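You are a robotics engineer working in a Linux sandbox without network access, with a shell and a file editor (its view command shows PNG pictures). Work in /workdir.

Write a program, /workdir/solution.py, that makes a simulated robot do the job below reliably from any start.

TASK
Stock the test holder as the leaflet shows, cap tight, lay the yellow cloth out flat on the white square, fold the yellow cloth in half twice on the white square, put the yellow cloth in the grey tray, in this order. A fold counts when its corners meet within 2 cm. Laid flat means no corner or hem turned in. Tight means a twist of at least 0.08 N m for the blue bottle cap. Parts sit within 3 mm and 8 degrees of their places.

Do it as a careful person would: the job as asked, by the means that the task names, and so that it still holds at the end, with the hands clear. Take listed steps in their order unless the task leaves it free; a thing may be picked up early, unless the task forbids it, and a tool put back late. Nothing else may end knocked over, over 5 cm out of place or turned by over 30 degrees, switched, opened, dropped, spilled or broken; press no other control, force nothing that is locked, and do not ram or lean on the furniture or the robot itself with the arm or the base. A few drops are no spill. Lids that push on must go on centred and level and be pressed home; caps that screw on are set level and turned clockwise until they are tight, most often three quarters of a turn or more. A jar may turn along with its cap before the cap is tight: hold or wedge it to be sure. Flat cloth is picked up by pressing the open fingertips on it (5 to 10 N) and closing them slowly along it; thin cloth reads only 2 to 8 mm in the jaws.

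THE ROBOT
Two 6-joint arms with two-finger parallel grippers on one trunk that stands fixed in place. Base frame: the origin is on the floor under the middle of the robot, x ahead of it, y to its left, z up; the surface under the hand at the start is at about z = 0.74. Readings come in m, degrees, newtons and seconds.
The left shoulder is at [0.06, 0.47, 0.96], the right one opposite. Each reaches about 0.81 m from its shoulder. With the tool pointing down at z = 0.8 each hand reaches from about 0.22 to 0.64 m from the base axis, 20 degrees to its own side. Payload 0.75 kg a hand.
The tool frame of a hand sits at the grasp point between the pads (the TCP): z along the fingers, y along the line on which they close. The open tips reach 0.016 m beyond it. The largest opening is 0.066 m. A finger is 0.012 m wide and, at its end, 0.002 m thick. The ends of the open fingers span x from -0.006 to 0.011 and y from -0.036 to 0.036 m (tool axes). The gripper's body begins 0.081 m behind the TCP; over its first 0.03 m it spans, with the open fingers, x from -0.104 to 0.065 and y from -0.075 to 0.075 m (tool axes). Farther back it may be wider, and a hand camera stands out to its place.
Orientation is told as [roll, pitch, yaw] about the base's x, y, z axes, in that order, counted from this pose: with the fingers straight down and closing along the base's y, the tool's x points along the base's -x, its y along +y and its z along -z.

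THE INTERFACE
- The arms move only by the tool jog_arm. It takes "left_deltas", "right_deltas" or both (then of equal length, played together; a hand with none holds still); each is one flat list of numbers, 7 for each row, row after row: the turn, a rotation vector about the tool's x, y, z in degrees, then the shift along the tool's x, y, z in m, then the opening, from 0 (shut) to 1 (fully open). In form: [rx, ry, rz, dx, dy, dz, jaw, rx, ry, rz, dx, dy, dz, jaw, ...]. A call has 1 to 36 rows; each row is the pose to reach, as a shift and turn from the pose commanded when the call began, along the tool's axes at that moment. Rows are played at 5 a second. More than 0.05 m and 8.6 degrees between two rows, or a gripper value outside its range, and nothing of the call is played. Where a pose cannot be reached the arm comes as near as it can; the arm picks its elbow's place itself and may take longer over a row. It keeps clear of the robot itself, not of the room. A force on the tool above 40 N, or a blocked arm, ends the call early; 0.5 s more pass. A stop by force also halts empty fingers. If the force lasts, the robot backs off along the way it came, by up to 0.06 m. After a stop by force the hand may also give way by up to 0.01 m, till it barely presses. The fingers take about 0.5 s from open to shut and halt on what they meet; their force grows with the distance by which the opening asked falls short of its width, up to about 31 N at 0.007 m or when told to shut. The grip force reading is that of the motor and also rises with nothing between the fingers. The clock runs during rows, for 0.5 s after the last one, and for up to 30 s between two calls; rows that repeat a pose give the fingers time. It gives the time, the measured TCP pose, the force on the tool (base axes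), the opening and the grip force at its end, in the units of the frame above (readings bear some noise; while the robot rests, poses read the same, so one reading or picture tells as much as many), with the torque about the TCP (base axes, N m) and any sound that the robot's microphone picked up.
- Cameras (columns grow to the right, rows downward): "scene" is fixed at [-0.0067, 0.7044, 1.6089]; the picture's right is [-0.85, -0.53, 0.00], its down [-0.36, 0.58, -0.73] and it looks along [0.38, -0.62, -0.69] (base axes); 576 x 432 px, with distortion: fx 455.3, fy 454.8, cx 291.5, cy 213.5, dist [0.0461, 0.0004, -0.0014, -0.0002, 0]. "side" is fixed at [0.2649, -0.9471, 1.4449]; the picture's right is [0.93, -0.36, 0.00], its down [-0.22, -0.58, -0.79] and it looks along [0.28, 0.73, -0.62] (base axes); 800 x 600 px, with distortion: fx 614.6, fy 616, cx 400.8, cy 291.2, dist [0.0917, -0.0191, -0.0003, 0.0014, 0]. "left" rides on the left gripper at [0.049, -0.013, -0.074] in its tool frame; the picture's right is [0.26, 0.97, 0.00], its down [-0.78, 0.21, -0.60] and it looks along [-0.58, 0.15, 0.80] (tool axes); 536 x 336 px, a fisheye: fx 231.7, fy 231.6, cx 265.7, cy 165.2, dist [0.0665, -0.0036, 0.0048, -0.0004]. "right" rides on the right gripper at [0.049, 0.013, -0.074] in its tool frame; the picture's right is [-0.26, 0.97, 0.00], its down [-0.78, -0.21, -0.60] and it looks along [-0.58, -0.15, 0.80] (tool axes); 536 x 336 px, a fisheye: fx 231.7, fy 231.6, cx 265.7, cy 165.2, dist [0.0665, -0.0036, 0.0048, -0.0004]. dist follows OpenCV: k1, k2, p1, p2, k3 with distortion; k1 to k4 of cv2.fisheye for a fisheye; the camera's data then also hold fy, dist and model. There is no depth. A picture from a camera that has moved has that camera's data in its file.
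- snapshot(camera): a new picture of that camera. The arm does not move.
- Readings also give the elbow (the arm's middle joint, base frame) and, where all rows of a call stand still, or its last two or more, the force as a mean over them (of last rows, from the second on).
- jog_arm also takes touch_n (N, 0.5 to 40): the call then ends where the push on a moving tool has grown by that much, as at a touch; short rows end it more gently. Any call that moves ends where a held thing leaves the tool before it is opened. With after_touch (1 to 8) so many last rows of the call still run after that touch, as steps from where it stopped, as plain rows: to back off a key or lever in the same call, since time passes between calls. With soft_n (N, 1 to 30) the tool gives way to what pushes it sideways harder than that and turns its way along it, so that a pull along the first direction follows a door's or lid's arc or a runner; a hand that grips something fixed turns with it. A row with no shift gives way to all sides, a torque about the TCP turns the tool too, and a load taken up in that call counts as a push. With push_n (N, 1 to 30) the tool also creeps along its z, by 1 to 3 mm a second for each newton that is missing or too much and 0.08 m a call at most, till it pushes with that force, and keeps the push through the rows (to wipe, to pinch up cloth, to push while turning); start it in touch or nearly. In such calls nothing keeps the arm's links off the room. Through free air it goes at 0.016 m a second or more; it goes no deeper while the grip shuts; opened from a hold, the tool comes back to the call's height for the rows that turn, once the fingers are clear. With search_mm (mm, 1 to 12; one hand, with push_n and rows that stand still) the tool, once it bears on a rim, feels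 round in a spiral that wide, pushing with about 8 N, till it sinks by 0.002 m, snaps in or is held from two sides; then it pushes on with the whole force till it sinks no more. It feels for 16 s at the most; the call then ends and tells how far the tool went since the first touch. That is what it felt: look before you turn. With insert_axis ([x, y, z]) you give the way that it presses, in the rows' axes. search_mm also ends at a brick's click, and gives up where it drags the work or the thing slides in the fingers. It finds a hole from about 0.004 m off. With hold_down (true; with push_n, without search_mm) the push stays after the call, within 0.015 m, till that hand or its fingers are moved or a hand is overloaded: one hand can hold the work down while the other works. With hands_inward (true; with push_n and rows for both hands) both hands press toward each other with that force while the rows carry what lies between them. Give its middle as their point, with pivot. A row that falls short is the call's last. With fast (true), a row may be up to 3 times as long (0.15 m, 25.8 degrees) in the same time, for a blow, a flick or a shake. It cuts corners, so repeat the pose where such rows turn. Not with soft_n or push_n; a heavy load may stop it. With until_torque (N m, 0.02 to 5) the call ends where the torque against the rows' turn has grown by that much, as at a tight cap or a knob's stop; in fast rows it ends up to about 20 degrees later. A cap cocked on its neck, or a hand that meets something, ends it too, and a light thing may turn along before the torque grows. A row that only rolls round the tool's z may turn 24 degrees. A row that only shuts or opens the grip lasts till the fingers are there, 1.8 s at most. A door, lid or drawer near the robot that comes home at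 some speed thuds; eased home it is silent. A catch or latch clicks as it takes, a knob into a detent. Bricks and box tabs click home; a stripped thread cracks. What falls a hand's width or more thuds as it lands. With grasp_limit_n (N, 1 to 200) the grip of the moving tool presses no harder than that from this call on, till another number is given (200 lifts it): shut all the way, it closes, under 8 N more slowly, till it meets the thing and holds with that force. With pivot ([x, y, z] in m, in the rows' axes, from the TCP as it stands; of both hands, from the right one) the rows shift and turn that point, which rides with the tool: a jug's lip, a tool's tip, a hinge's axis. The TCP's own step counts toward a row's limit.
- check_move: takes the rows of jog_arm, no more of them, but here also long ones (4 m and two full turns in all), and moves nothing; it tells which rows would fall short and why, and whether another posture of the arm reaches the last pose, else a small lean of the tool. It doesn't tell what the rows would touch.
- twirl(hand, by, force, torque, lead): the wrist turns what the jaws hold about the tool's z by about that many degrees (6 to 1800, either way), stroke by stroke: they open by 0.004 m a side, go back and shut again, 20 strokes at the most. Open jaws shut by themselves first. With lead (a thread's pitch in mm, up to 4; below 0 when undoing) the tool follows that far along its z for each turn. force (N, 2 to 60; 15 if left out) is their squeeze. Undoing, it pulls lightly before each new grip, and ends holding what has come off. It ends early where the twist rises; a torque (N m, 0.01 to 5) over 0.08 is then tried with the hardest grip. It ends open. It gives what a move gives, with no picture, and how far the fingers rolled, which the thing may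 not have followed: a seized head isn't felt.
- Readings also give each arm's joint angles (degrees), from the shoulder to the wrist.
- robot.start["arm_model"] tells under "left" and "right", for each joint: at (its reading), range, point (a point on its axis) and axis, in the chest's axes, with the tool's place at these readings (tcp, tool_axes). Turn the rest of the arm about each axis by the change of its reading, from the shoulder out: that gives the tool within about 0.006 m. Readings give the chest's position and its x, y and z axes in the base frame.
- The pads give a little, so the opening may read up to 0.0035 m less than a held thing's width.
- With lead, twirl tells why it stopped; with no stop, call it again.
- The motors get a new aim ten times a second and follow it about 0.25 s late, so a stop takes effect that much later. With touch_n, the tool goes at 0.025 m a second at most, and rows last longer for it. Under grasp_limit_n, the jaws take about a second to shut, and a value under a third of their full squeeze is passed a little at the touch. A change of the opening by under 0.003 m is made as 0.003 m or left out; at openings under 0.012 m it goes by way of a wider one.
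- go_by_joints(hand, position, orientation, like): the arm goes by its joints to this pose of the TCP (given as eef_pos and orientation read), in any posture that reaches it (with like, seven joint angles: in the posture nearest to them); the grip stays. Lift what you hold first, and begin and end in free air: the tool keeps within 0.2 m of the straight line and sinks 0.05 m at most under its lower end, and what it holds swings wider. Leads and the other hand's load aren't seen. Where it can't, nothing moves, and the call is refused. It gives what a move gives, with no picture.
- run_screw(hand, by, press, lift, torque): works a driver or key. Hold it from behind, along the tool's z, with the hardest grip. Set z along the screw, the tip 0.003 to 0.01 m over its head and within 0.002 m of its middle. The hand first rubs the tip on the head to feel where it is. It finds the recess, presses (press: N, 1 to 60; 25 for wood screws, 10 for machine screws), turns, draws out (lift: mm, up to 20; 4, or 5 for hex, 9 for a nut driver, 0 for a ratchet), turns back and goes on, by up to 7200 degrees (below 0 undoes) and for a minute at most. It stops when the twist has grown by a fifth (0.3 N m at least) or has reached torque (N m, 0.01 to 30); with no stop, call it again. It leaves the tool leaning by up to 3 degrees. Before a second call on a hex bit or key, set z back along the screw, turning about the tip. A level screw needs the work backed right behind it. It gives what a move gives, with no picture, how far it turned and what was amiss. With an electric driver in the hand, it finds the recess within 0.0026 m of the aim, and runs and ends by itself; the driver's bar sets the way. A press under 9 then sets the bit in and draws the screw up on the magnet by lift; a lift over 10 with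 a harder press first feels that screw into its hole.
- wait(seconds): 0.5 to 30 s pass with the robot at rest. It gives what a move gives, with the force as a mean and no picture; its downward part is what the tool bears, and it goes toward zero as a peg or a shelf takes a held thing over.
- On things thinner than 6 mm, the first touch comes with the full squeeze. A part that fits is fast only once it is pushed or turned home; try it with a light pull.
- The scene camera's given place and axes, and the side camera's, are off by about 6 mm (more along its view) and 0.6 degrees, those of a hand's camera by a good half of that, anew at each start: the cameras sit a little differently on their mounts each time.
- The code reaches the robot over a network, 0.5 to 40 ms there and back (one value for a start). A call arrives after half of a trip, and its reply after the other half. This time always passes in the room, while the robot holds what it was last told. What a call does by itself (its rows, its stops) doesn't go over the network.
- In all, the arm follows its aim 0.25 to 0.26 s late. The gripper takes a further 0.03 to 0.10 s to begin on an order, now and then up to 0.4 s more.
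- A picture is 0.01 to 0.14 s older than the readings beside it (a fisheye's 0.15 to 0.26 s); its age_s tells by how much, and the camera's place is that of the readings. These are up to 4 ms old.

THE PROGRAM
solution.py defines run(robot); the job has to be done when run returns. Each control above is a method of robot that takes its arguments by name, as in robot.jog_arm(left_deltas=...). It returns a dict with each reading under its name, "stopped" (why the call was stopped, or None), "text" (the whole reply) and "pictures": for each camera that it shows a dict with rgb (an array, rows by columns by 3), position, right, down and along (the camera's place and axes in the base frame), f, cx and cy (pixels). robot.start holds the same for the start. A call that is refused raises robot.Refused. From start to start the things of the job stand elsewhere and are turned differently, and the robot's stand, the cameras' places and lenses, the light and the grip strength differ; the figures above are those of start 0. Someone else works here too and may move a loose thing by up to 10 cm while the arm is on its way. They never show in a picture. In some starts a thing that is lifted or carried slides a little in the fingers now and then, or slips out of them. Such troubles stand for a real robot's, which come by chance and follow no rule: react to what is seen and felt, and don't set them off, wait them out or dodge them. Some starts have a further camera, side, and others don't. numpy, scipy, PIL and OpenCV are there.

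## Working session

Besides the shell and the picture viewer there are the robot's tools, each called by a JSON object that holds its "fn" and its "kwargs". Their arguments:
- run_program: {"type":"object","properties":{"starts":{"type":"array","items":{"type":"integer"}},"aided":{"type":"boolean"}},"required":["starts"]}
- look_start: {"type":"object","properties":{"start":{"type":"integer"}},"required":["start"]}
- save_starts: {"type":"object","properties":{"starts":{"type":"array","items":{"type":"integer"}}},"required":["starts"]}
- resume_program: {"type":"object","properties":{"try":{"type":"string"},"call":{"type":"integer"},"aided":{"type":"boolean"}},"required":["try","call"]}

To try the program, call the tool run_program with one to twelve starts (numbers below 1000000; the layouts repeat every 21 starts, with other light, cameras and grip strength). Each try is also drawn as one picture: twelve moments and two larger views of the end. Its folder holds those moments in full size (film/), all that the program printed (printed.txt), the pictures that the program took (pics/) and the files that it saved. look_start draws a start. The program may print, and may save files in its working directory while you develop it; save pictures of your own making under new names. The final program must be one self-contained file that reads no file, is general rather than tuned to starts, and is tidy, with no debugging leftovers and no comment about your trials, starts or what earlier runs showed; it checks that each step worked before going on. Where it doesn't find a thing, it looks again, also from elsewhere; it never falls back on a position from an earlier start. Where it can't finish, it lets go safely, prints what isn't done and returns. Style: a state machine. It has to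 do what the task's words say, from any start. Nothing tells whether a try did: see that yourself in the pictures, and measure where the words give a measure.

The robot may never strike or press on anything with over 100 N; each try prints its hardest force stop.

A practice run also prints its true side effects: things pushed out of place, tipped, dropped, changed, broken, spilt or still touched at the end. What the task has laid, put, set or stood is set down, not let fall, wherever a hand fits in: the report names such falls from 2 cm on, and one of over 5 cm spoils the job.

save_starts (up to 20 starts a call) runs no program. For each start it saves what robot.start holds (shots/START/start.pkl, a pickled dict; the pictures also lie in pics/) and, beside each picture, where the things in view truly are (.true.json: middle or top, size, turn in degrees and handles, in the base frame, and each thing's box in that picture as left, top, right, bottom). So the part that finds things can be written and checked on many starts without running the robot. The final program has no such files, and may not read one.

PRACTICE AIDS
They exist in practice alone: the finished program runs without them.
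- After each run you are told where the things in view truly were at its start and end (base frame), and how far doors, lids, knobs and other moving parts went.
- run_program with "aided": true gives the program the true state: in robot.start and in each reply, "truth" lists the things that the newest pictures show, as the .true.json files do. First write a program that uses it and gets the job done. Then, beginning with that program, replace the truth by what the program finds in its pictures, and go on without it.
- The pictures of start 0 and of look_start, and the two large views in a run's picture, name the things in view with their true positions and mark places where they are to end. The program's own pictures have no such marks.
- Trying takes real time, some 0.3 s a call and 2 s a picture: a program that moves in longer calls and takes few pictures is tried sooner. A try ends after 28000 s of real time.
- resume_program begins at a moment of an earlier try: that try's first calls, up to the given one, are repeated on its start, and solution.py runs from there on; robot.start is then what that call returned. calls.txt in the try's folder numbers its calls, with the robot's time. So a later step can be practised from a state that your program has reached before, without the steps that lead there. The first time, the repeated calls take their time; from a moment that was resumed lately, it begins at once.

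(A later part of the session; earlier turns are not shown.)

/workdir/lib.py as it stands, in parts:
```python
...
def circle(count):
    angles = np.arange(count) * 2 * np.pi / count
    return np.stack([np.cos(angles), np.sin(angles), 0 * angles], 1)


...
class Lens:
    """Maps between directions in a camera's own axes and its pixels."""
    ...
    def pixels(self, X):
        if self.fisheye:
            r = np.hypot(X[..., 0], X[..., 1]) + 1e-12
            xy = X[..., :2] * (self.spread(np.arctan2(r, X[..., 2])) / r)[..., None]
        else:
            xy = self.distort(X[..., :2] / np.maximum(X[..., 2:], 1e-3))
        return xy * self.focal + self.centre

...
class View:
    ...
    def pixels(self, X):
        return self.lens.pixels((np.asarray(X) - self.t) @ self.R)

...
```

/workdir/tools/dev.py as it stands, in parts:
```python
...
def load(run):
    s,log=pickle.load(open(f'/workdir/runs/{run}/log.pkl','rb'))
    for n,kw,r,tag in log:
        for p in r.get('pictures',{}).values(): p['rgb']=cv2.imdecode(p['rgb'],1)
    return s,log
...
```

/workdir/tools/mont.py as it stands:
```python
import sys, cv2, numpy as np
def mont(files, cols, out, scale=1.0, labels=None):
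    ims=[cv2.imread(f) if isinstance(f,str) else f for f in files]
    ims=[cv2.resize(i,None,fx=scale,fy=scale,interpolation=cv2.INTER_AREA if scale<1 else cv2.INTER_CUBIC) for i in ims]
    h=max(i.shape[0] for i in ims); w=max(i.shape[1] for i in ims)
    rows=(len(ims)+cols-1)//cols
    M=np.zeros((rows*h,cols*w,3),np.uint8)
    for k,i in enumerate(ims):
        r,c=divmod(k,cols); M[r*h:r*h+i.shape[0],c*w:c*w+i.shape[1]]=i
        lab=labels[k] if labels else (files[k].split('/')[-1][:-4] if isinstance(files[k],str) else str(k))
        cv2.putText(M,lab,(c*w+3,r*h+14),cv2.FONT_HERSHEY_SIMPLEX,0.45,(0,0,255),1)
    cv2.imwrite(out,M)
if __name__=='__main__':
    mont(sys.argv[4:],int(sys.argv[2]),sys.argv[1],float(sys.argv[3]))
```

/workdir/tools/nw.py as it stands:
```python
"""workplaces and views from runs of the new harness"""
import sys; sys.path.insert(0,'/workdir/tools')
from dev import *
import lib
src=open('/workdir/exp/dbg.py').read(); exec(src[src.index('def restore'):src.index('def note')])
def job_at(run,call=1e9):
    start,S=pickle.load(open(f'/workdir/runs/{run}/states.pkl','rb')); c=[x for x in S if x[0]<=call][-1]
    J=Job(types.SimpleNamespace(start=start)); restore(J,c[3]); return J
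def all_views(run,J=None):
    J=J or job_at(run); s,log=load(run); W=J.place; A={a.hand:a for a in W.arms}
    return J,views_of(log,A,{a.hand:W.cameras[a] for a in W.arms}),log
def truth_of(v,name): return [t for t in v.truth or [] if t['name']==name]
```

```bash
cd /workdir; cat src/f_room.py | sed -n 1,243p
```

```text
# ---------------------------------------------------------------- the workplace

class Workplace:
    """What is known of the bench, and the means to look at it and to get about over it."""

    BENCH_GUESS = 0.74
    # Places to look from: x, y, z, heading, lean and roll of the hand.
    SURVEY = {
        "right": [(0.42, -0.50, 1.02, 0, 0, 0), (0.54, -0.44, 0.93, 5, 0, 50), (0.60, -0.42, 0.98, 5, 10, -40),
                  (0.42, -0.30, 0.95, -20, 25, 0), (0.56, -0.26, 0.94, 25, 0, -70), (0.40, -0.33, 0.96, 65, 25, -20),
                  (0.34, -0.22, 1.03, 40, 0, -20), (0.56, -0.18, 1.0, 30, 10, 10), (0.54, -0.10, 0.95, 35, 15, 120),
                  (0.45, -0.02, 0.94, 50, 15, -50)],
        "left": [(0.40, 0.38, 1.03, -15, 0, 0), (0.52, 0.30, 0.94, -20, 0, -60), (0.58, 0.22, 1.0, -25, 10, 30),
                 (0.40, 0.24, 0.95, 10, 25, 0), (0.36, 0.16, 1.03, -45, 0, 20), (0.42, 0.26, 0.95, -75, 25, 20),
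                 (0.53, 0.10, 0.96, -35, 15, -120), (0.46, 0.03, 0.94, -48, 15, 45), (0.52, 0.08, 1.0, -40, 15, 0)],
    }

    def __init__(self, robot):
        self.robot, self.estimate = robot, Estimate()
        self.arms = [Arm(robot, hand) for hand in HANDS]
        self.cameras = {arm: Camera(arm, robot.start["pictures"][arm.hand], self.estimate) for arm in self.arms}
        self.bench, self.calibrated = self.BENCH_GUESS, False
        self.holder = self.tray = self.square = None
        self.goals, self.seated, self.loose = [], [], []
        self.clutter, self.heap, self.bare = np.zeros((3,) + BENCH_GRID.shape)

    def look(self, arm):
        arm.pause()
        return View(self.cameras[arm], self.robot.snapshot(camera=arm.hand)["pictures"][arm.hand])

    def bodies(self, without=None):
        known = self.loose + self.seated + (self.holder.tubes if self.holder else [])
        return [body for body in known if body is not without]

    def room_at(self, X, without=None, cloth=True):
        """How far points lie from everything but the bench top itself."""
        heights = BENCH_GRID.read(np.maximum(self.clutter, self.heap * cloth), X)
        room = np.where(heights > 0.002, X[..., 2] - self.bench - heights, 0.1)
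        low, high = X.reshape(-1, 3).min(0) - 0.08, X.reshape(-1, 3).max(0) + 0.08
        near = [body for body in self.bodies(without) if np.all((low < body.middle) & (body.middle < high))]
        for thing in near + [fixture for fixture in (self.holder, self.tray) if fixture]:
            room = np.minimum(room, thing.distance(X))
        return room

    def clearance(self, poses, opening, without=None, held=None, cloth=True):
        """The least room that a hand, with what it holds, has in each of some poses."""
        points, margins = hand_points(opening)
        if held:
            points, margins = np.vstack([points, held.skin]), np.r_[margins, np.full(len(held.skin), 0.004)]
        X = points @ np.array([R.T for _, R in poses]) + np.array([p for p, _ in poses])[:, None]
        over_bench = np.where(margins > 0, X[..., 2] - self.bench + 0.004, 0.1)
        return (np.minimum(self.room_at(X, without, cloth), over_bench) - margins).min(1)

    def travel(self, arm, pose, held=None, opening=None, least_rise=0.0):
        """Take a hand to a pose, going over whatever is in the way."""
        here, goal = arm.pose, arm.joints_for(*pose, margin=0.0)
        if goal is None:
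            raise Failed(f"the {arm.hand} hand cannot reach {np.round(pose[0], 3)}")
        wide = max(arm.opening, opening or 0.0)
        for level in min(here[0][2], pose[0][2]) + np.arange(0.0, 0.3, 0.02):
            up = self.raised(arm, here, max(level - here[0][2], least_rise))
            down = self.raised(arm, pose, level - pose[0][2])[::-1]
            first, last = ([arm.q] + up)[-1], (down + [goal])[0]
            across = [first + (last - first) * s for s in np.linspace(0, 1, 4 + int(np.abs(last - first).max() / 0.08))]
            room = self.clearance([arm.chain.pose(q + arm.offsets) for q in across], wide, held=held)
            ends = np.minimum(np.arange(len(room)), np.arange(len(room))[::-1])
            if np.all(room > np.minimum(0.005 * (1 + ends), 0.02)):
                break
        else:
            raise Failed(f"the {arm.hand} hand finds no clear way")
        other = self.other(arm)
        if min(arm.gap_to(other, q, other.q) for q in up + across + down + [goal]) < min(0.015, arm.gap_to(other, arm.q, other.q) - 0.004):
            raise Blocked(f"the {other.hand} arm is in the way of the other")
        if arm.astray or not held:
            if up:
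                play({arm: arm.commands_for(up)})
            up = []
            if not held and self.swing_is_safe(first, last, arm):
                if opening is not None and abs(opening - arm.opening) > 0.002:
                    arm.grip(opening)
                arm.swing(last)
                first = last
            elif arm.astray:
                arm.swing(arm.q)
        count = arm.rows_needed([arm.chain.pose(last)], 0.035, arm.chain.pose(first))[0]
        count = max(count, int(np.abs(last - first).max() / 0.13))
        path = up + [first + (last - first) * s for s in np.arange(1, count + 1) / count] + down[1:] + [goal]
        if np.abs(np.array(path) - arm.q).max() > 0.02 or opening is not None and abs(opening - arm.opening) > 0.002:
            if not play({arm: arm.commands_for(path)}, opening):
                raise Failed(f"the {arm.hand} arm was {arm.stopped}")

    def swing_is_safe(self, first, last, arm):
        return min(arm.chain.pose(q)[0][2] for q in (first, last)) > self.bench + 0.18

    @staticmethod
    def raised(arm, pose, rise):
        """Motor angles that lift a pose, drawing it in where the reach runs out."""
        path, (p, R) = [], pose
        for _ in range(int(np.ceil(rise / 0.02 - 0.1))):
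            p = p + UP * 0.02
            for inward in np.arange(0.0, 0.03, 0.004):
                q = arm.joints_for(p - toward(arm.heading_to(p)) * inward, R, margin=0.0)
                if q is not None:
                    p = p - toward(arm.heading_to(p)) * inward
                    path.append(q)
                    break
        return path

    def park(self, arm):
        side = np.sign(arm.chain.shoulder[1])
        pose = np.array([0.36, 0.52 * side, self.bench + 0.26]), tool_axes(10 * side)
        if norm(arm.pose[0] - pose[0]) > 0.1:
            self.travel(arm, pose, opening=arm.MAX_OPENING)

    def park_both(self):
        try:
            self.park(self.arms[0])
        except Blocked:
            self.park(self.arms[1])
        for arm in self.arms:
            self.park(arm)

    def free(self, arm):
        """Set down what a hand holds where it is, and raise the hand."""
        if arm.astray:
            arm.swing(arm.q)
        if arm.jaw < 0.05 and arm.opening > 0.001:
            with contextlib.suppress(Failed):
                arm.shift(UP * min(self.bench + 0.025 - arm.pose[0][2], 0.0), step=0.01, touch_n=10)
            arm.grip(max(arm.opening + 0.012, 0.03), rows=3)
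        path = self.raised(arm, arm.pose, min(self.bench + 0.16 - arm.pose[0][2], 0.06))
        if path:
            play({arm: arm.commands_for(path)})

    def other(self, arm):
        return self.arms[1 - self.arms.index(arm)]

    def look_from(self, arm, poses):
        self.park(self.other(arm))
        views = []
        for pose in poses:
            self.travel(arm, pose, opening=arm.MAX_OPENING)
            views.append(self.look(arm))
        return views

    def look_round(self, shift):
        """Views from all the places to look from, each shifted a little where the arm can do that."""
        views = []
        for arm in self.arms:
            poses = [(np.array(stand[:3]), tool_axes(*stand[3:])) for stand in self.SURVEY[arm.hand]]
            views += self.look_from(arm, [(p if arm.joints_for(p + shift, R) is None else p + shift, R) for p, R in poses])
        return views

    def look_at(self, point):
        """Views of a point from three sides, by the nearer hand."""
        arm = min(self.arms, key=lambda arm: arm.distance_to(point))
        out, poses = arm.heading_to(point), []
        for aside in (0.1, 0.0, -0.1):
            way = at_height(point - arm.chain.shoulder, 0.0) - toward(out) * 0.04 + toward(out + 90) * aside
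            p = at_height(arm.chain.shoulder + unit(way) * np.clip(norm(way), 0.3, 0.48), self.bench + 0.22)
            poses.append((p, tool_axes(out - 300 * aside, 14)))
        return self.look_from(arm, poses)

    def calibrate(self, views):
        before = self.estimate.x, self.estimate.cov
        if np.median(calibrate(self.estimate, views)) < 15:
            self.estimate.x, self.estimate.cov = before
            raise Failed("the pictures have too little in common to calibrate the arms")
        for arm in self.arms:
            arm.offsets = self.estimate[arm.hand + " joints"]
        for view in views:
            del view.depth
        self.calibrated = True

    def find_fixtures(self, views):
        whiteness = BENCH_GRID.vote(views, self.bench + 0.012, "white")[0]
        self.holder = self.holder or Holder.find(views, whiteness, self.bench)
        self.square = self.square or Square.find(views, BENCH_GRID.vote(views, self.bench, "white")[0], self.bench)
        self.tray = Tray.find(views, whiteness, self.bench) or self.tray
        if not (self.holder and self.square and self.tray):
            raise Failed("the holder, the square or the tray is not to be seen")
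        self.bench = (self.holder.origin[2] + self.square.origin[2]) / 2
        self.goals = self.goals or self.holder.stock()

    def find_tray(self):
        """Make sure of the tray's place."""
        views = self.look_at(self.tray.origin)
        tray = Tray.find(views, BENCH_GRID.vote(views, self.bench + 0.012, "white")[0], self.bench)
        if tray is None:
            self.find_fixtures(self.look_round(0.0))
        else:
            note("tray", (tray.origin - self.tray.origin) * 1e3)
            self.tray = tray

    def sits(self, views, goal):
        """Whether some views show a part in its place."""
        near = nearest_views(views, goal.at(goal.shape.length), 5) or views
        others = self.holder.tubes + [body for body in self.seated if body is not goal]
        seen, met = fit_body(near, goal, goal.middle, shifts(*np.diag([0.002, 0.002, 0.002])), others)
        colour = colour_fit(near, [seen], hiders=others)[0]
        note("sits", goal.shape.name, round(met, 2), round(colour, 2), (seen.foot - goal.foot) * 1e3)
        shows = colour > (0.2 if goal.shape is CELL else 0.42) and met + colour > 0.8
        return shows and norm((seen.foot - goal.foot)[:2]) < 0.004 and seen.foot[2] < goal.foot[2] + 0.007

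    def map_bench(self, views):
        """Note what stands where, apart from the parts and the fixtures. Gives the cells in which parts may be."""
        grid, floor = BENCH_GRID, at_height(BENCH_GRID.xy, self.bench)
        heights = skyline(views, self.bench)
        yellow, blue, black = grid.vote(views, self.bench + 0.012, "yellow", "blue", "black")
        cloth = ndimage.binary_opening(yellow > 0.6, np.ones((5, 5)))
        blue, black = (large_patches(share > 0.4, 0.003) for share in (blue, black))
        in_tray = np.abs(self.tray.own(floor)[..., :2]).max(-1) < Tray.HALF + 0.004
        modelled = ndimage.binary_dilation((self.holder.distance(floor) < 0.004) | in_tray | cloth, iterations=6)
        large = ndimage.binary_opening(heights > 0.01, np.ones((15, 15)))
        large = ndimage.binary_dilation(large & ~modelled, iterations=2)
        self.clutter = ndimage.maximum_filter(heights * large * ~modelled, 3)
        self.heap = heights * ndimage.binary_dilation(cloth, iterations=1)
        self.bare = ndimage.binary_closing(grid.vote(views, self.bench, "bench")[0] > 0.5, np.ones((7, 7)))

        front = np.median(grid.xy[0, self.bare.argmax(1), 0])
        self.clutter[grid.xy[..., 0] < front + 0.03] = 0.0

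        # Blue cloth beside the square hides its own flanks; it is a low heap that rises from its edge.
        beyond = np.abs(self.square.own(floor)[..., :2]).max(-1) - Square.HALF
        heap = ndimage.binary_propagation(blue & (beyond < 0.08), mask=blue)
        around = ndimage.distance_transform_edt(~heap) * grid.cell < 0.1 * heap.any()
        self.clutter[around] = np.minimum(self.clutter, np.clip(1.5 * (beyond - 0.01), 0, 0.06))[around]
        return ~large & ~ndimage.binary_dilation(blue | black, iterations=3)

    def take_stock(self, views):
        """Find the parts: those in their places, those on the bench, and any that have strayed."""
        free = self.map_bench(views)
        self.seated = [goal for goal in self.goals if self.sits(views, goal)]
        wanted = [goal.shape for goal in self.goals if goal not in self.seated]
        off_holder = self.holder.distance(at_height(BENCH_GRID.xy, self.bench)) > 0.004
        found = [pose for shape in dict.fromkeys(wanted) for pose in find_resting(views, self.bench, free & off_holder, shape)]
        sure = distinct(found, wanted, 0.55)
        for shape in dict.fromkeys(wanted):
            if sum(part.shape is shape for part in sure) < wanted.count(shape):
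                found += find_strayed(views, self.bench, free, shape, self.seated + sure, self.holder.tubes)
        self.loose = distinct(found, wanted, 0.33)
```

```bash
cd /workdir; cat src/b_arm.py
```

```text
# ---------------------------------------------------------------- arms

# A finger at some places along the tool's z: its span in x, and its inner and outer face beyond the opening.
FINGER = 0.001 * np.array([[-80, -24, 24, 7.0, 26.0], [-52, -28, 29, 6.5, 26.0], [-36, -21, 20, 5.0, 23.5],
                           [10, -2.5, 9, 0.5, 4.0], [16, -0.5, 8, 0.0, 2.0]]).T


HAND_BALLS = 0.001 * np.array([[3, 0, 0, 25], [0, 0, -45, 45], [0, -50, -90, 36], [0, 50, -90, 36], [0, 0, -100, 45],
                               [48, 0, -85, 32], [-80, 0, -105, 38], [-80, 0, -135, 38]])


def finger_distance(X, opening):
    """Roughly how far points, in tool axes, lie from the fingers."""
    x, y, z = X[..., 0], np.abs(X[..., 1]) - opening / 2, X[..., 2]
    low, high, inner, outer = (np.interp(z, FINGER[0], column) for column in FINGER[1:])
    return np.maximum.reduce([low - x, x - high, inner - y, y - outer, z - FINGER[0, -1]])


def hand_points(opening):
    """Points all over a hand, in tool axes, and the room that each should keep."""
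    fingers = [[x, side * (y + opening / 2), z] for z in (0.016, 0.01, 0.002, -0.008, -0.02, -0.036, -0.052, -0.07)
               for low, high, *faces in [[np.interp(z, FINGER[0], column) for column in FINGER[1:]]]
               for x in np.linspace(low, high, 4) for y in faces for side in (-1, 1)]
    blocks = [((-25, 25), range(-75, 76, 25), (-78, -103)), ((40, 65), (-25, 0, 25), (-80, -100)),
              ((-108, -85, -60), (-28, 0, 28), (-98, -140)), ((-38, 0, 38), (-38, 0, 38), (-140, -200))]
    body = 0.001 * np.array([point for block in blocks for point in itertools.product(*block)])
    return np.vstack([fingers, body]), np.r_[np.zeros(len(fingers)), np.full(len(body), 0.008)]


class Chain:
    """The kinematics of one arm, as its motors tell them."""

    USED = [0, 1, 3, 4, 5, 6]
    MASSES = np.array([0.79, 0.32, 0.41, 0.12, 0.6])

    def __init__(self, model, chest, chest_axes):
        self.zero = np.radians(np.array(model["at"])[self.USED])
        self.limits = np.radians(np.array(model["range"])[self.USED])
        self.points = np.array(model["point"])[self.USED] @ chest_axes + chest
        self.axes = unit(np.array(model["axis"])[self.USED] @ chest_axes)
        self.tcp = np.array(model["tcp"]) @ chest_axes + chest
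        self.tool = nearest_rotation((np.array(model["tool_axes"]) @ chest_axes).T)
        self.shoulder = self.points[1]

    def frames(self, q):
        R, t, axes, points = np.eye(3), np.zeros(3), np.empty((6, 3)), np.empty((6, 3))
        for j in range(6):
            axes[j], points[j] = R @ self.axes[j], R @ self.points[j] + t
            R = R @ rotation(self.axes[j] * (q[j] - self.zero[j]))
            t = points[j] - R @ self.points[j]
        return R @ self.tcp + t, R @ self.tool, axes, points

    def pose(self, q):
        return self.frames(q)[:2]

    def jacobian(self, q, point=None):
        p, _, axes, points = self.frames(q)
        return np.vstack([np.cross(axes, (p if point is None else point) - points).T, axes.T])

    def posture(self, p, R):
        """Joint angles with the elbow up and the wrist bent down that come near a pose."""
        wrist = p - R[:, 2] * norm(self.tcp - self.points[4])
        span = wrist - self.shoulder
        upper, fore = self.points[2] - self.shoulder, self.points[4] - self.points[2]
        a, b, c = norm(upper), norm(fore), norm(span)
        if not abs(a - b) + 0.1 < c < a + b - 0.002:
            return None
        out = unit(at_height(upper + fore, 0.0))
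        slope = lambda v: np.arctan2(v[2], v @ out)
        upper_slope = np.arcsin(span[2] / c) + np.arccos((a * a + c * c - b * b) / (2 * a * c))
        fore_slope = np.arcsin(span[2] / c) - np.arccos((b * b + c * c - a * a) / (2 * b * c))
        q = self.zero.copy()
        q[0] += np.radians(wrap(heading_of(span) - heading_of(out))) * np.sign(self.axes[0, 2])
        q[1] += slope(upper) - upper_slope
        q[2] += slope(fore) - fore_slope - (slope(upper) - upper_slope)
        q[3:] = 0.0
        _, straight, axes, _ = self.frames(q)
        forward, across = straight[:, 2], axes[4]
        bend = np.cross(forward, R[:, 2])
        q[4] = np.arctan2(norm(bend), forward @ R[:, 2])
        q[3] = np.arctan2(np.cross(across, bend) @ axes[3], across @ bend)
        _, unrolled, axes, _ = self.frames(q)
        q[5] = np.arctan2(np.cross(unrolled[:, 0], R[:, 0]) @ axes[5], unrolled[:, 0] @ R[:, 0])
        return q

    def weight_torque(self, q):
        _, R, axes, points = self.frames(q)
        middles = np.vstack([(points[1:5] + points[2:6]) / 2, points[5] + R @ [-0.015, 0.0, 0.01]])
        return np.array([axes[j] @ np.cross(middles[j - 1:] - points[j], -9.81 * UP).T @ self.MASSES[j - 1:]
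                         for j in (1, 2)])


class Arm:
    """One arm. Poses are true poses: the calibrated joint offsets, sag and friction are allowed for."""

    STEP, STEP_DEGREES = 0.04, 7.5
    MAX_OPENING = 0.066
    GIVE = np.radians([0.55, 0.3, 0.25, 1.2, 1.2, 5.7])
    LEAST, MOST = np.radians([[-180, -180, 11, -123, 7, -180], [78, 180, 180, 123, 180, 180]])

    def __init__(self, robot, hand):
        start = robot.start
        self.robot, self.hand = robot, hand
        self.chain = Chain(start["arm_model"][hand], np.array(start["chest position"]), np.array(start["chest axes"]))
        self.offsets, self.touches = np.zeros(6), []
        self.jaw = 1.0
        self.read(start, astray=True)

    def read(self, reply, astray=False):
        """Take in a reply; `astray` tells that the call has left the commanded pose unknown."""
        self.reply = reply
        self.opening, self.squeeze = reply[self.hand + "_opening"], reply[self.hand + "_gripper_force"]
        self.force = np.array(reply.get(self.hand + "_mean force", reply[self.hand + "_wrist_force"]))
        q = np.radians(np.array(reply[self.hand + "_joint angles"])[Chain.USED])
        p, R = self.chain.pose(q)
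        weights = np.array([1, 1, 1, 0.15, 0.15, 0.15])
        J = self.chain.jacobian(q) * weights[:, None]
        miss = np.r_[reply[self.hand + "_eef_pos"] - p, turn_of(from_angles(reply[self.hand + "_orientation"]) @ R.T)] * weights
        self.q = q + np.linalg.solve(J.T @ J + 0.15 ** 2 * np.eye(6), J.T @ miss)
        self.stopped = reply.get("stopped") or ("held back" if self.hand + " hand out of reach" in reply.get("text", "") else None)
        if astray or self.stopped:
            self.command, self.astray = self.q - self.lag(self.q, 0), True

    def check_stop(self):
        """A call may end because something left the fingers; any other stop is a fault."""
        if self.stopped and "left the tool" not in self.stopped:
            raise Failed(f"the {self.hand} arm was {self.stopped}")

    @property
    def pose(self):
        return self.chain.pose(self.q + self.offsets)

    def joints_for(self, p, R, margin=3.0):
        """Motor angles for a true pose, or None where it is out of reach."""
        q = self.chain.posture(np.asarray(p, float), R)
        if q is None:
            return None
        q = q - self.offsets
        low, high = np.maximum(self.chain.limits[:, 0], self.LEAST), np.minimum(self.chain.limits[:, 1], self.MOST)
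        return q if min((q - low).min(), (high - q).min()) > np.radians(margin) else None

    def strain(self, q):
        """A cost for postures near the ends of the arm's range."""
        elbow, twist, bend, roll = np.abs(np.degrees(q[2:]))
        return ramp(elbow, 45, 14) + ramp(bend, 30, 10) + 0.4 * ramp(twist, 20, 120) + 0.3 * ramp(roll, 0, 180) ** 2

    def bulk(self, q):
        """Balls that cover the arm from the elbow on: their middles and radii."""
        p, R, _, joints = self.chain.frames(q + self.offsets)
        links = np.vstack([np.linspace(joints[2], joints[4], 9), np.linspace(joints[4], p - R[:, 2] * 0.13, 4)])
        return np.vstack([p + HAND_BALLS[:, :3] @ R.T, links]), np.r_[HAND_BALLS[:, 3], np.full(len(links), 0.05)]

    def gap_to(self, other, q, other_q):
        """The room between two arms at some motor angles."""
        (mine, my_radii), (theirs, their_radii) = self.bulk(q), other.bulk(other_q)
        return (norm(mine[:, None] - theirs) - my_radii[:, None] - their_radii).min()

    def heading_to(self, point):
        return heading_of(np.asarray(point)[:2] - self.chain.shoulder[:2])

    def distance_to(self, point):
        return norm(np.asarray(point)[..., :2] - self.chain.shoulder[:2])

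    def lag(self, q, direction):
        """How far the joints rest from their command after moving in a direction (-1 to 1 for each)."""
        shoulder, elbow = self.chain.weight_torque(q)
        sag = np.array([0.0, 0.171 * shoulder, 0.163 * elbow, 0.0, 0.03, 0.0])
        friction = np.array([0.26, 0.101 * abs(shoulder), 0.40, 0.10, 0.08, 0.32])
        return np.radians(sag - friction * direction)

    def commands_for(self, path):
        """Joint commands that lead along a path of motor angles."""
        commands, before, middle = [], self.q, self.lag(self.q, 0)
        direction = np.clip((self.q - self.command - middle) / (self.lag(self.q, 1) - middle), -1, 1)
        for q in path:
            direction = np.clip(direction + (q - before) / np.radians(0.06), -1, 1)
            commands.append(q - self.lag(q, direction))
            before = q
        return commands

    def command_to_push(self, q, force):
        """The joint command with which the tool, held up at some motor angles, pushes with a force."""
        torque = np.asarray(force) @ self.chain.jacobian(q)[:3]
        return q - self.lag(q, np.clip(torque / 0.3, -1, 1)) + self.GIVE * torque

    def swing(self, q):
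        """Go by the joints, through free air; the commanded pose is known afterwards."""
        command = q - self.lag(q, np.clip((q - self.q) / np.radians(0.06), -1, 1))
        p, R = self.chain.pose(command)
        try:
            reply = self.robot.go_by_joints(hand=self.hand, position=p.tolist(), orientation=to_angles(R).tolist(),
                                            like=np.insert(np.degrees(command), 2, 0.0).tolist())
        except self.robot.Refused as refusal:
            raise Failed(f"the {self.hand} arm finds no way ({refusal})")
        self.command, self.astray = command, False
        self.read(reply)

    def rows_for(self, commands, jaws):
        p0, R0 = self.chain.pose(self.command)
        rows = []
        for command, jaw in zip(commands, jaws):
            p, R = self.chain.pose(command)
            rows += [*np.degrees(turn_of(R0.T @ R)), *(R0.T @ (p - p0)), jaw]
        return [round(float(v), 6) for v in rows]

    def rows_needed(self, poses, step, start=None):
        """How many rows each straight line through some poses takes."""
        poses = [start or self.pose] + list(poses)
        return [int(np.ceil(max(norm(p1 - p0) / step, np.degrees(norm(turn_of(R1 @ R0.T))) / self.STEP_DEGREES, 1e-6)))
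                for (p0, R0), (p1, R1) in zip(poses, poses[1:])]

    def path_through(self, poses, counts=None, start=None):
        """Motor angles along straight lines through true poses, or None where one is out of reach."""
        counts = self.rows_needed(poses, self.STEP, start) if counts is None else counts
        path = [self.joints_for(*between(first, second, (k + 1) / count), margin=-2.0)
                for first, second, count in zip([start or self.pose] + list(poses), poses, counts) for k in range(count)]
        if any(q is None for q in path) or np.abs(np.diff([path[0]] + path, axis=0)).max() > 0.6:
            return None
        return path

    def move(self, poses, **options):
        return move({self: poses}, **options)

    def shift(self, vector, **options):
        p, R = self.pose
        return self.move([(p + vector, R)], **options)

    def bear(self, q, force):
        """Push with a force on what holds the tool up at some motor angles; without force, come to rest there."""
        return play({self: [self.command_to_push(q, force)]})

    def roll(self, degrees):
        """Turn the last joint alone, clockwise as seen from the wrist. Gives the twist that it then reads."""
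        count = int(np.ceil(abs(degrees) / 20))
        commands = [self.command + np.eye(6)[5] * np.radians(degrees) * (k + 1) / count for k in range(count)]
        reply = self.robot.jog_arm(**{self.hand + "_deltas": self.rows_for(commands, [self.jaw] * count)})
        self.command = commands[-1]
        self.read(reply)
        return -np.array(reply[self.hand + "_torque"]) @ self.pose[1][:, 2]

    def aim(self, own, goal, within=0.0004):
        """Bring a point that rides with the tool over a goal, by the wrist alone, whose joints stick least."""
        for _ in range(3):
            p, R = self.pose
            miss = (goal - p - R @ own)[:2]
            if norm(miss) < within:
                break
            J = self.chain.jacobian(self.q + self.offsets, p + R @ own)[:2, 3:5]
            change = np.zeros(6)
            change[3:5] = np.linalg.solve(J.T @ J + 0.015 ** 2 * np.eye(2), J.T @ miss)
            slack = self.commands_for([self.q + change])[0] - self.command
            play({self: [self.command + np.where(change * slack > change ** 2, slack, change) * (change != 0)]})

    def grip(self, opening, rows=1, **options):
        """Set the fingers to an opening in metres, evenly over some rows."""
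        jaws = np.linspace(self.jaw, np.clip(opening / self.MAX_OPENING, 0, 1), rows + 1)[1:]
        deltas = [v for jaw in jaws for v in [0.0] * 6 + [float(jaw)]]
        self.jaw = float(jaws[-1])
        self.read(self.robot.jog_arm(**{self.hand + "_deltas": deltas}, **options), astray="push_n" in options)

    def press(self, force, rows=3, **options):
        """Creep straight down until the tool pushes with a force."""
        self.grip(self.jaw * self.MAX_OPENING, rows, push_n=force, **options)

    def pause(self, seconds=0.5):
        self.read(self.robot.wait(seconds=seconds))


def play(commands, opening=None, last_rows=None, **options):
    """Run joint commands of one arm, or of both side by side; tells whether nothing stopped them.
    The fingers go to an opening meanwhile, or only during some last rows."""
    arms = list(commands)
    given = np.array([[arm.command] + list(commands[arm]) for arm in arms]).swapaxes(0, 1)
    rows = []
    for before, after in zip(given, given[1:]):
        count = max(arm.rows_needed([arm.chain.pose(b)], 0.045, arm.chain.pose(a))[0] for arm, a, b in zip(arms, before, after))
        rows += [before + (after - before) * (k + 1) / count for k in range(count)]
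    shares = np.clip(1 - np.arange(len(rows))[::-1] / (last_rows or len(rows)), 0, 1)
    jaws = [arm.jaw + shares * (0 if opening is None else min(opening / arm.MAX_OPENING, 1) - arm.jaw) for arm in arms]
    for k in range(0, len(rows), 36):
        part = np.array(rows[k:k + 36])
        reply = arms[0].robot.jog_arm(**{arm.hand + "_deltas": arm.rows_for(part[:, n], jaws[n][k:k + 36])
                                         for n, arm in enumerate(arms)}, **options)
        for n, arm in enumerate(arms):
            arm.command, arm.jaw = part[-1, n], float(jaws[n][k:k + 36][-1])
            arm.read(reply, astray="push_n" in options)
        if any(arm.stopped for arm in arms):
            return False
    return True


def move(ways, step=Arm.STEP, rest=0, force=np.zeros(3), **options):
    """Lead one hand, or both side by side, along straight lines through true poses, maybe pushing with a force."""
    counts = np.max([arm.rows_needed(poses, step) for arm, poses in ways.items()], axis=0)
    commands = {}
    for arm, poses in ways.items():
        path = arm.path_through(poses, counts)
        if path is None:
            raise Failed(f"the {arm.hand} hand has no straight way to {np.round(poses[-1][0], 3)}")
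        commands[arm] = [command + arm.GIVE * (force @ arm.chain.jacobian(command)[:3])
                         for command in arm.commands_for(path + path[-1:] * rest)]
    return play(commands, **options)
```

```bash
cd /workdir; grep -h -A12 "SecondFold" runs/06[4567]*/out.txt | grep -E "SecondFold|shut|scraped|far corner|slipped|true|edge" | grep -v "^--" | awk '/SecondFold/{if(buf!="" && had)print buf; buf="";had=0;next} /shut/{had=1} /edge/{next} {gsub(/ +/," "); buf=buf" | "substr($0,1,110)} END{if(had)print buf}' | cut -c1-330; grep -l "SecondFold" runs/06[4567]*/out.txt | tr '\n' ' '
```

```text
 |  shut [ 2.377 -5.507 1.449] [-0.761 3.258 6.256] |  scraped [('l', 0.0021), ('r', 0.0017)] |  far corner [554.169 183.528] 4.500000000000032 0.5000000000000178
 |  shut [ 0.235 -1.059 0.261] [-0.108 0.438 2.334] |  scraped [('l', 0.0021), ('r', 0.0015)] |  far corner [539.288 182.427] -4.999999999999977 -7.999999999999989 |  true open 0.28 top 27 d3 [2, 8, 9, 11, 11, 11] dxy [2, 8, 8, 8, 9, 9] z [1, 1, 8, 1]
 |  shut [-0.8 -3.692 1.068] [0.215 1.829 4.198] |  scraped [('l', 0.0022), ('r', 0.0025)] |  far corner [558.111 175.911] -7.499999999999979 0.5000000000000178 |  true open 0.24 top 31 d3 [3, 9, 10, 11, 11, 12] dxy [3, 7, 7, 9, 9, 9] z [2, 9, 10, 2]
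 |  shut [ 1.628 -4.008 2.029] [-0.473 1.762 6.964] |  scraped [('l', 0.0013), ('r', 0.002)] |  far corner [559.117 176.846] 2.50000000000003 0.5000000000000178 |  true open 0.26 top 35 d3 [7, 21, 27, 143, 149, 160] dxy [7, 20, 27, 142, 148, 160] z [1, 1, 10, 7]
 |  shut [ 4.45 -1.646 2.623] [-1.484 0.543 5.182] |  scraped [('l', 0.0022), ('r', 0.0025)] |  far corner [567.983 155.002] 1.500000000000029 2.000000000000019
 |  shut [ 6.331 -5.319 3.509] [-7.457 3.613 4.354] |  scraped [('l', 0.0019), ('r', 0.0019)] |  far corner [565.251 181.458] 2.7755575615628914e-14 5.000000000000022 |  true open 0.26 top 23 d3 [3, 5, 6, 6, 8, 10] dxy [3, 4, 5, 6, 8, 10] z [1, 1, 1, 4]
 |  shut [ 3.99 -1.583 0.453] [-1.655 1.587 2.883] |  scraped [('l', 0.0015), ('r', 0.0018)] |  far corner [566.92 163.15] -6.499999999999978 0.5000000000000178 |  true open 0.24 top 32 d3 [4, 11, 14, 131, 132, 134] dxy [1, 10, 11, 131, 131, 132] z [1, 5, 9, 20]
 |  shut [ 0.625 -5.873 0.067] [-4.712 2.539 4.305] |  scraped [('l', 0.0014), ('r', 0.0017)] |  true open 0.47 top 23 d3 [24, 25, 229, 242, 245, 259] dxy [18, 21, 228, 242, 245, 259] z [15, 16, 1, 1]
 |  shut [ 0.86 -2.677 2.521] [0.349 0.518 4.708] |  scraped [('l', 0.0015), ('r', 0.0019)] |  far corner [565.321 158.882] -2.4999999999999742 3.5000000000000204 |  true open 0.26 top 25 d3 [7, 9, 12, 101, 102, 102] dxy [5, 7, 12, 100, 101, 102] z [1, 1, 6, 17]
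 |  shut [ 2.393 -1.105 0.681] [0.31 1.659 3.971] |  scraped [('l', 0.0009), ('r', 0.002)] |  true open 0.5 top 15 d3 [3, 6, 251, 253, 255, 257] dxy [3, 5, 251, 253, 255, 257] z [4, 4, 2, 1]
 |  shut [ 3.321 -2.533 1.257] [ 5.675 -0.952 3.247] |  scraped [('l', 0.0018), ('r', 0.0018)] |  far corner [568.63 174.498] 2.0000000000000293 2.000000000000019 |  true open 0.22 top 30 d3 [20, 21, 25, 27, 28, 30] dxy [7, 19, 20, 23, 26, 29] z [1, 12, 21, 1]
 |  shut [ 2.1 -4.54 1.586] [ 3.238 -0.036 3.613] |  scraped [('l', 0.0018), ('r', 0.0018)] |  far corner [566.556 178.279] -2.4999999999999742 4.500000000000021 |  true open 0.26 top 26 d3 [5, 9, 11, 145, 148, 151] dxy [4, 5, 6, 144, 146, 149] z [1, 8, 11, 26]
runs/064_start38/out.txt runs/066_start105/out.txt runs/066_start107/out.txt runs/066_start108/out.txt runs/066_start114/out.txt runs/066_start116/out.txt runs/067_start118/out.txt runs/067_start121/out.txt runs/067_start122/out.txt runs/067_start123/out.txt runs/067_start124/out.txt runs/067_start127/out.txt runs/067_start134/out.txt 
```

```bash
cd /workdir; cat tools/sn.py tools/cz.py | head -70; ls runs/067_start123 runs/067_start123/pics | head -30; grep -n "" runs/067_start123/calls.txt | sed -n 505,535p | cut -c1-150
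```

```text
"""sn.py run cols cam [a:b] [zoom]: the snapshots tagged snap, centred on the left fingertips"""
import sys; sys.path.insert(0,'/workdir/tools')
from nw import *
run,cols,cams=sys.argv[1],int(sys.argv[2]),sys.argv[3]; half=float(sys.argv[5]) if len(sys.argv)>5 else 0.06
s,log=pickle.load(open(f'/workdir/runs/{run}/log.pkl','rb')); ims=[];L=[]; W=int(min(440,1760/cols)); H=W*3//4; who=sys.argv[6] if len(sys.argv)>6 else 'left'
sn=[(k,kw,r,tag) for k,(nm,kw,r,tag) in enumerate(log) if nm=='snapshot' and tag.startswith('snap') and kw['camera'][0] in cams]
for k,kw,r,tag in eval(f'sn[{sys.argv[4] if len(sys.argv)>4 else ":"}]'):
    p=r['pictures'][kw['camera']]; im=cv2.imdecode(p['rgb'],1)[...,::-1]; who=kw["camera"] if len(sys.argv)<=6 else who; q=[x[2] for x in log[:k+1] if who+'_eef_pos' in x[2]][-1]
    c=np.array(q[who+'_eef_pos'])+from_angles(q[who+'_orientation'])[:,2]*0.016
    X=(c-p['position'])@np.stack([p['right'],p['down'],p['along']],1); u,v=Lens(p).pixels(X); h=half/norm(X)*p['f']; z=W/2/h
    im=cv2.warpAffine(im,np.array([[z,0,W/2-z*u],[0,z,H/2-z*v]]),(W,H),flags=cv2.INTER_CUBIC)
    ims.append(np.ascontiguousarray(im)); L.append(f"{k+1} {kw['camera'][0]} {tag[5:]}")
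mont(ims,cols,'/workdir/view/b.png',labels=L)
"""cz.py cols half n run:call ... : the last n wrist views up to that call, zoomed on the cloth, true corners marked"""
import sys; sys.path.insert(0,'/workdir/tools')
from dev import *
ims=[];L=[]; cache={}; half=float(sys.argv[2]); n=int(sys.argv[3]); W=int(min(440,1760/int(sys.argv[1]))); H=W*3//4
for a in sys.argv[4:]:
    run,call=a.split(':'); call=int(call)
    if run not in cache: cache[run]=pickle.load(open(f'/workdir/runs/{run}/log.pkl','rb'))[1]
    sn=[(k,kw,r) for k,(nm,kw,r,tag) in enumerate(cache[run][:call]) if nm=='snapshot'][-n:]
    for k,kw,r in sn:
        p=r['pictures'][kw['camera']]; im=cv2.imdecode(p['rgb'],1)[...,::-1]
        t=[t for t in r.get('truth') or [] if t['name']=='yellow cloth']
        if not t: ims.append(np.zeros((H,W,3),np.uint8)); L.append('none'); continue
        c=np.array(t[0]['centre'])
        X=(c-p['position'])@np.stack([p['right'],p['down'],p['along']],1); u,v=Lens(p).pixels(X); h=half/norm(X)*p['f']; z=W/2/h
        im=cv2.warpAffine(im,np.array([[z,0,W/2-z*u],[0,z,H/2-z*v]]),(W,H),flags=cv2.INTER_CUBIC)
        im=np.clip((im.astype(float)-60)*1.5,0,255).astype(np.uint8)
        ims.append(np.ascontiguousarray(im)); L.append(f"{run[9:]} {k+1} {kw['camera'][0]} top{round((t[0]['top_z']-.74)*1e3)}")
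mont(ims,int(sys.argv[1]),'/workdir/view/b.png',labels=L)
runs/067_start123:
calls.txt
film
film.png
log.pkl
out.txt
pics
printed.txt
shots.pkl
solution.py
states.pkl

runs/067_start123/pics:
000_left.json
000_left.png
000_right.json
000_right.png
000_scene.json
000_scene.png
000_side.json
000_side.png
004_left.json
004_left.png
008_left.json
008_left.png
011_left.json
011_left.png
015_left.json
015_left.png
018_left.json
505:505 754.5 s jog_arm
506:506 757.2 s jog_arm
507:507 758.0 s jog_arm
508:508 759.0 s wait
509:509 759.0 s snapshot
510:510 760.1 s wait
511:511 760.1 s snapshot
512:512 760.9 s jog_arm
513:513 769.1 s jog_arm
514:514 770.4 s jog_arm
515:515 774.1 s jog_arm
516:516 775.2 s wait
517:517 775.2 s snapshot
518:518 778.0 s jog_arm
519:519 780.0 s jog_arm
520:520 781.6 s jog_arm
521:521 784.0 s jog_arm
522:522 789.6 s jog_arm
523:523 790.6 s wait
524:524 790.7 s snapshot
525:525 791.7 s wait
526:526 791.8 s snapshot
527:527 793.0 s go_by_joints
528:528 794.4 s go_by_joints
529:529 795.4 s wait
530:530 795.5 s snapshot
531:531 796.5 s wait
532:532 796.5 s snapshot
533:533 798.7 s go_by_joints
534:534 800.9 s go_by_joints
535:535 801.9 s wait
```

```bash
cd /workdir; cat > /tmp/v1.py <<'E'
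import sys,re; sys.path.insert(0,'/workdir/tools')
from dev import *
ims=[];L=[]
for run in sys.argv[1:]:
    s,log=pickle.load(open(f'/workdir/runs/{run}/log.pkl','rb'))
    # second-fold snapshots: a left snapshot with both hands nearly shut
    last={}
    for k,(nm,kw,r,tag) in enumerate(log):
        if nm=='snapshot' and kw['camera']=='left' and last.get('left_opening',1)<0.005 and last.get('right_opening',1)<0.005 and 'fold_again' in str(tag):
            p=r['pictures']['left']; im=cv2.imdecode(p['rgb'],1)[...,::-1]
            t=[t for t in r.get('truth') or [] if t['name']=='yellow cloth']
            im=np.ascontiguousarray(im)
            if t:
                C=np.array(t[0]['own_corners']); X=(C-p['position'])@np.stack([p['right'],p['down'],p['along']],1)
                for u,v in Lens(p).pixels(X): cv2.circle(im,(int(u),int(v)),4,(255,0,0),1)
                print(run,k+1,last['left_opening'],np.round((C-[*last['left_eef_pos'][:2],0.74])*1e3).astype(int).tolist())
            ims.append(im); L.append(f'{run[9:]} {k+1} {last["left_opening"]}')
        if 'left_opening' in r: last=r
mont(ims,3,'/workdir/view/b.png',labels=L)
E
python3 /tmp/v1.py 066_start105 066_start107 066_start108 066_start114 066_start116 067_start121 067_start123 067_start134
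```

```text
066_start105 566 0.0021 [[99, 10, 2], [100, 9, 1], [-2, 3, 97], [-1, -4, 101]]
066_start107 464 0.0022 [[104, 5, 1], [1, 4, 87], [1, 0, 86], [107, 3, 1]]
066_start108 701 0.0012 [[86, -1, 1], [97, -2, 1], [-85, -69, 1], [-1, -7, 100]]
066_start114 662 0.0022 [[-1, -1, 99], [99, -18, 1], [99, -8, 1], [0, 0, 99]]
066_start116 614 0.0019 [[100, -9, 1], [95, -4, 3], [0, -9, 88], [0, 2, 91]]
067_start121 616 0.0015 [[104, -14, 1], [96, -4, 5], [-2, -7, 85], [-73, -85, 1]]
067_start123 517 0.0015 [[103, -15, 1], [96, -4, 1], [1, 0, 92], [-49, -51, 20]]
067_start134 619 0.0018 [[92, -5, 1], [-1, -6, 98], [-2, -5, 99], [80, -21, 2]]
067_start134 964 0.0018 [[100, -10, 1], [94, -4, 7], [-2, -5, 97], [-75, -92, 3]]
```

View /workdir/view/b.png

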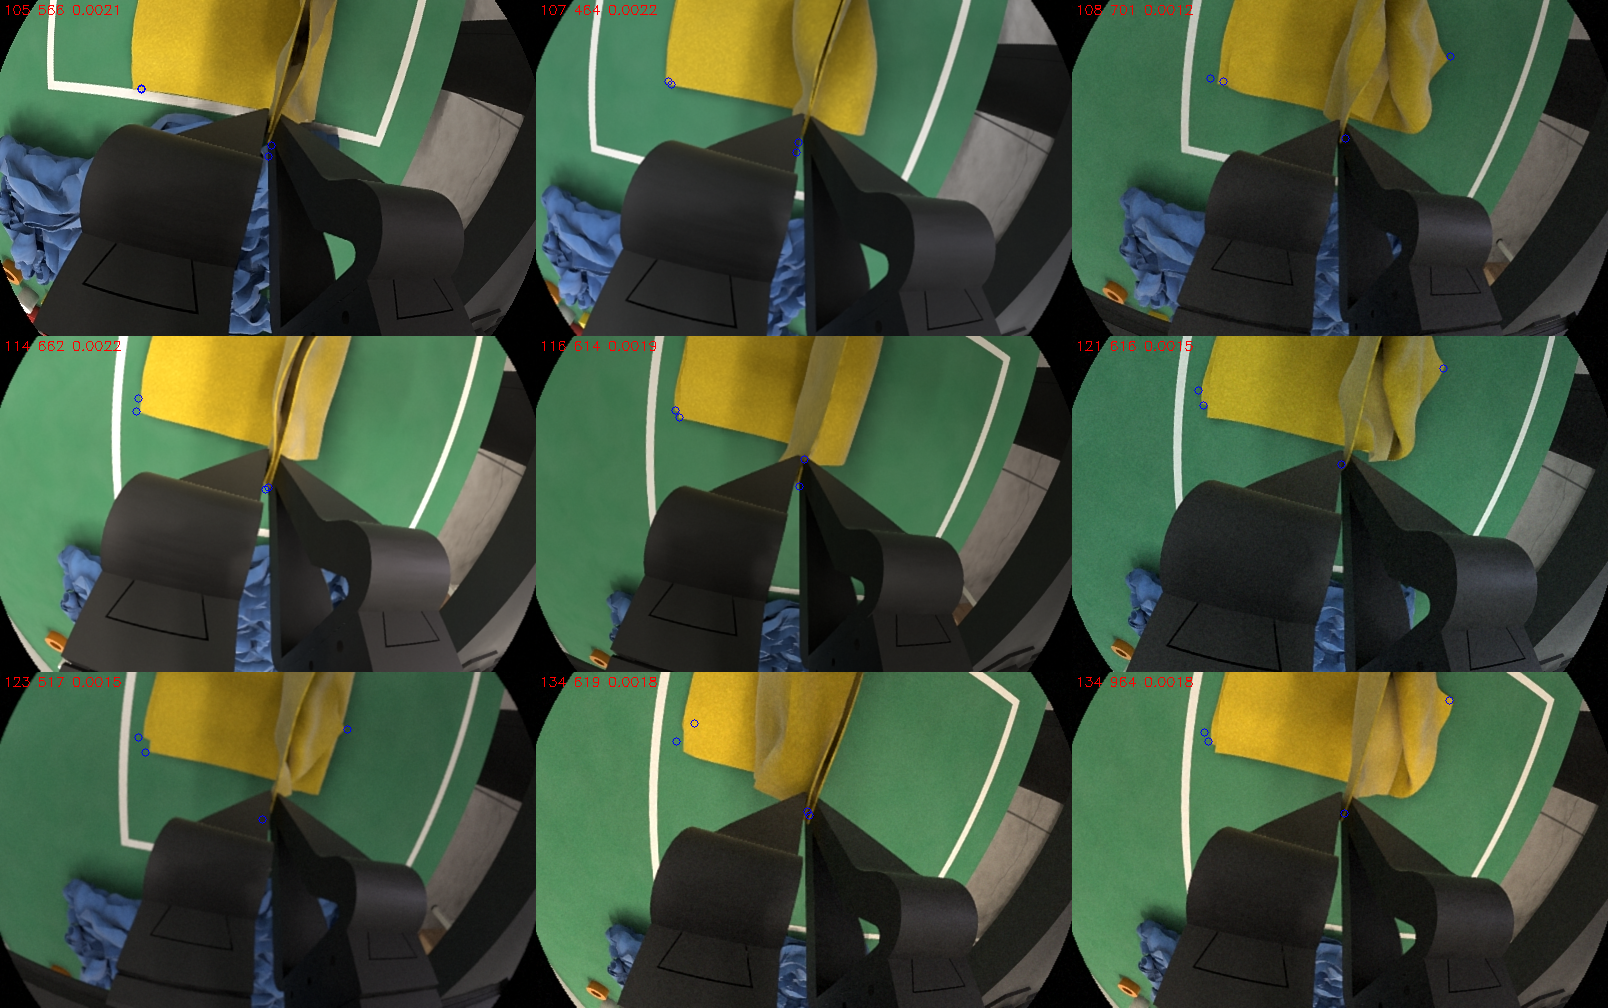

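```bash
cd /workdir; cat tools/nw.py | head -60; cat exp/w2.py; cat > /tmp/v2.py <<'E'
import sys,re; sys.path.insert(0,'/workdir/tools')
from dev import *
ims=[];L=[]
for run in sys.argv[1:]:
    s,log=pickle.load(open(f'/workdir/runs/{run}/log.pkl','rb'))
    last={}
    for k,(nm,kw,r,tag) in enumerate(log):
        if nm=='snapshot' and kw['camera']=='left' and 0.025<last.get('left_opening',1)<0.04 and 'fold_again' in str(tag):
            p=r['pictures']['left']; im=cv2.imdecode(p['rgb'],1)[...,::-1]
            t=[t for t in r.get('truth') or [] if t['name']=='yellow cloth']
            C=np.array(t[0]['own_corners']); C=C[np.argsort(C[:,0])[:2]]; C=C[np.argsort(C[:,2])]
            nxt=[x[2]['left_opening'] for x in log[k:k+9] if 'left_opening' in x[2]]
            print(run,k+1,'low',np.round((C[0]-[0,0,.74])*1e3,1),'top-low',np.round((C[1]-C[0])*1e3,1),min(nxt), np.round(last['left_orientation']))
            im=cv2.resize(im[40:240,130:400],None,fx=1.6,fy=1.6,interpolation=cv2.INTER_CUBIC)
            ims.append(np.ascontiguousarray(im)); L.append(f'{run[9:]} {k+1} {min(nxt)}')
        if 'left_opening' in r: last=r
mont(ims,4,'/workdir/view/b.png',labels=L)
E
python3 /tmp/v2.py 066_start105 066_start107 066_start108 066_start114 066_start116 067_start121 067_start122 067_start123 067_start124 067_start134
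```

```text
"""workplaces and views from runs of the new harness"""
import sys; sys.path.insert(0,'/workdir/tools')
from dev import *
import lib
src=open('/workdir/exp/dbg.py').read(); exec(src[src.index('def restore'):src.index('def note')])
def job_at(run,call=1e9):
    start,S=pickle.load(open(f'/workdir/runs/{run}/states.pkl','rb')); c=[x for x in S if x[0]<=call][-1]
    J=Job(types.SimpleNamespace(start=start)); restore(J,c[3]); return J
def all_views(run,J=None):
    J=J or job_at(run); s,log=load(run); W=J.place; A={a.hand:a for a in W.arms}
    return J,views_of(log,A,{a.hand:W.cameras[a] for a in W.arms}),log
def truth_of(v,name): return [t for t in v.truth or [] if t['name']==name]
D.limit=12
Stow.ALL_LAYERS=0.001
def _follow(self,st,width,step,rest=0):
    arms=[p.arm for p in self.pinches]; O=np.zeros(2)
    if st is self.rise:
        Course.follow(self,st[:1],width,step); rel('low',arms,self.here); Course.follow(self,st[1:],width,step,rest); rel('hang',arms,st[-1][0])
    else: Course.follow(self,st,width,step,rest); rel('down' if st is self.fall else 'back',arms,st[-1][0])
FirstFold.follow=SecondFold.follow=_follow
def tagged(cls,name):
    old=getattr(cls,name)
    def new(self,*a):
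        t=D.rb.tag; D.rb.tag='snap edge'; r=old(self,*a); D.rb.tag=t; return r
    setattr(cls,name,new)
tagged(Pinch,'move_to_edge'); tagged(EdgePinch,'move_to_edge')
def _sf(self,st,w,step):
    for part in (st[:1],st[1:8],st[8:11],st[11:13],st[13:]): Course.follow(self,part,w,step); rel('carry',[self.pinches[0].arm],part[-1][0])
Stow.follow=_sf
def _stop(self): print('SPREAD'); return None
_stop.__name__='spread'; Job.spread=_stop
def _check(self): print('STOWED',minutes()); return None
_check.__name__='check_holder'; Job.check_holder=_check
def _choose(self): return self.inspect_cloth
_choose.__name__='choose_part'; Job.choose_part=_choose; Job.stocked=property(lambda s:bool(s.place.goals))
066_start105 558 low [346. 181.   4.] top-low [ 5. -3.  8.] 0.0021 [-3. -0. 95.]
066_start107 456 low [330. 169.   1.] top-low [5. 1. 1.] 0.0022 [-5. -1. 89.]
066_start108 693 low [299. 176.   1.] top-low [5. 2. 6.] 0.0012 [-1. -1. 92.]
066_start114 654 low [309. 159.   5.] top-low [1. 2. 1.] 0.0022 [-1.  1. 90.]
066_start116 606 low [304. 181.   3.] top-low [5. 2. 0.] 0.0019 [-3. -3. 87.]
067_start121 608 low [302. 165.   2.] top-low [6. 3. 0.] 0.0015 [-1. -1. 94.]
067_start122 817 low [310. 170.   1.] top-low [-5. -5.  9.] 0.0014 [-1.  1. 90.]
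067_start123 509 low [313. 162.   1.] top-low [-5. -1.  8.] 0.0015 [-4. -1. 88.]
067_start124 569 low [304. 186.   1.] top-low [ 0. -2.  0.] 0.0009 [-4. -3. 87.]
067_start134 611 low [306. 179.   2.] top-low [1. 2. 1.] 0.0018 [-1. -2. 94.]
067_start134 956 low [304. 174.   3.] top-low [3. 7. 1.] 0.0018 [-1.  0. 94.]
```

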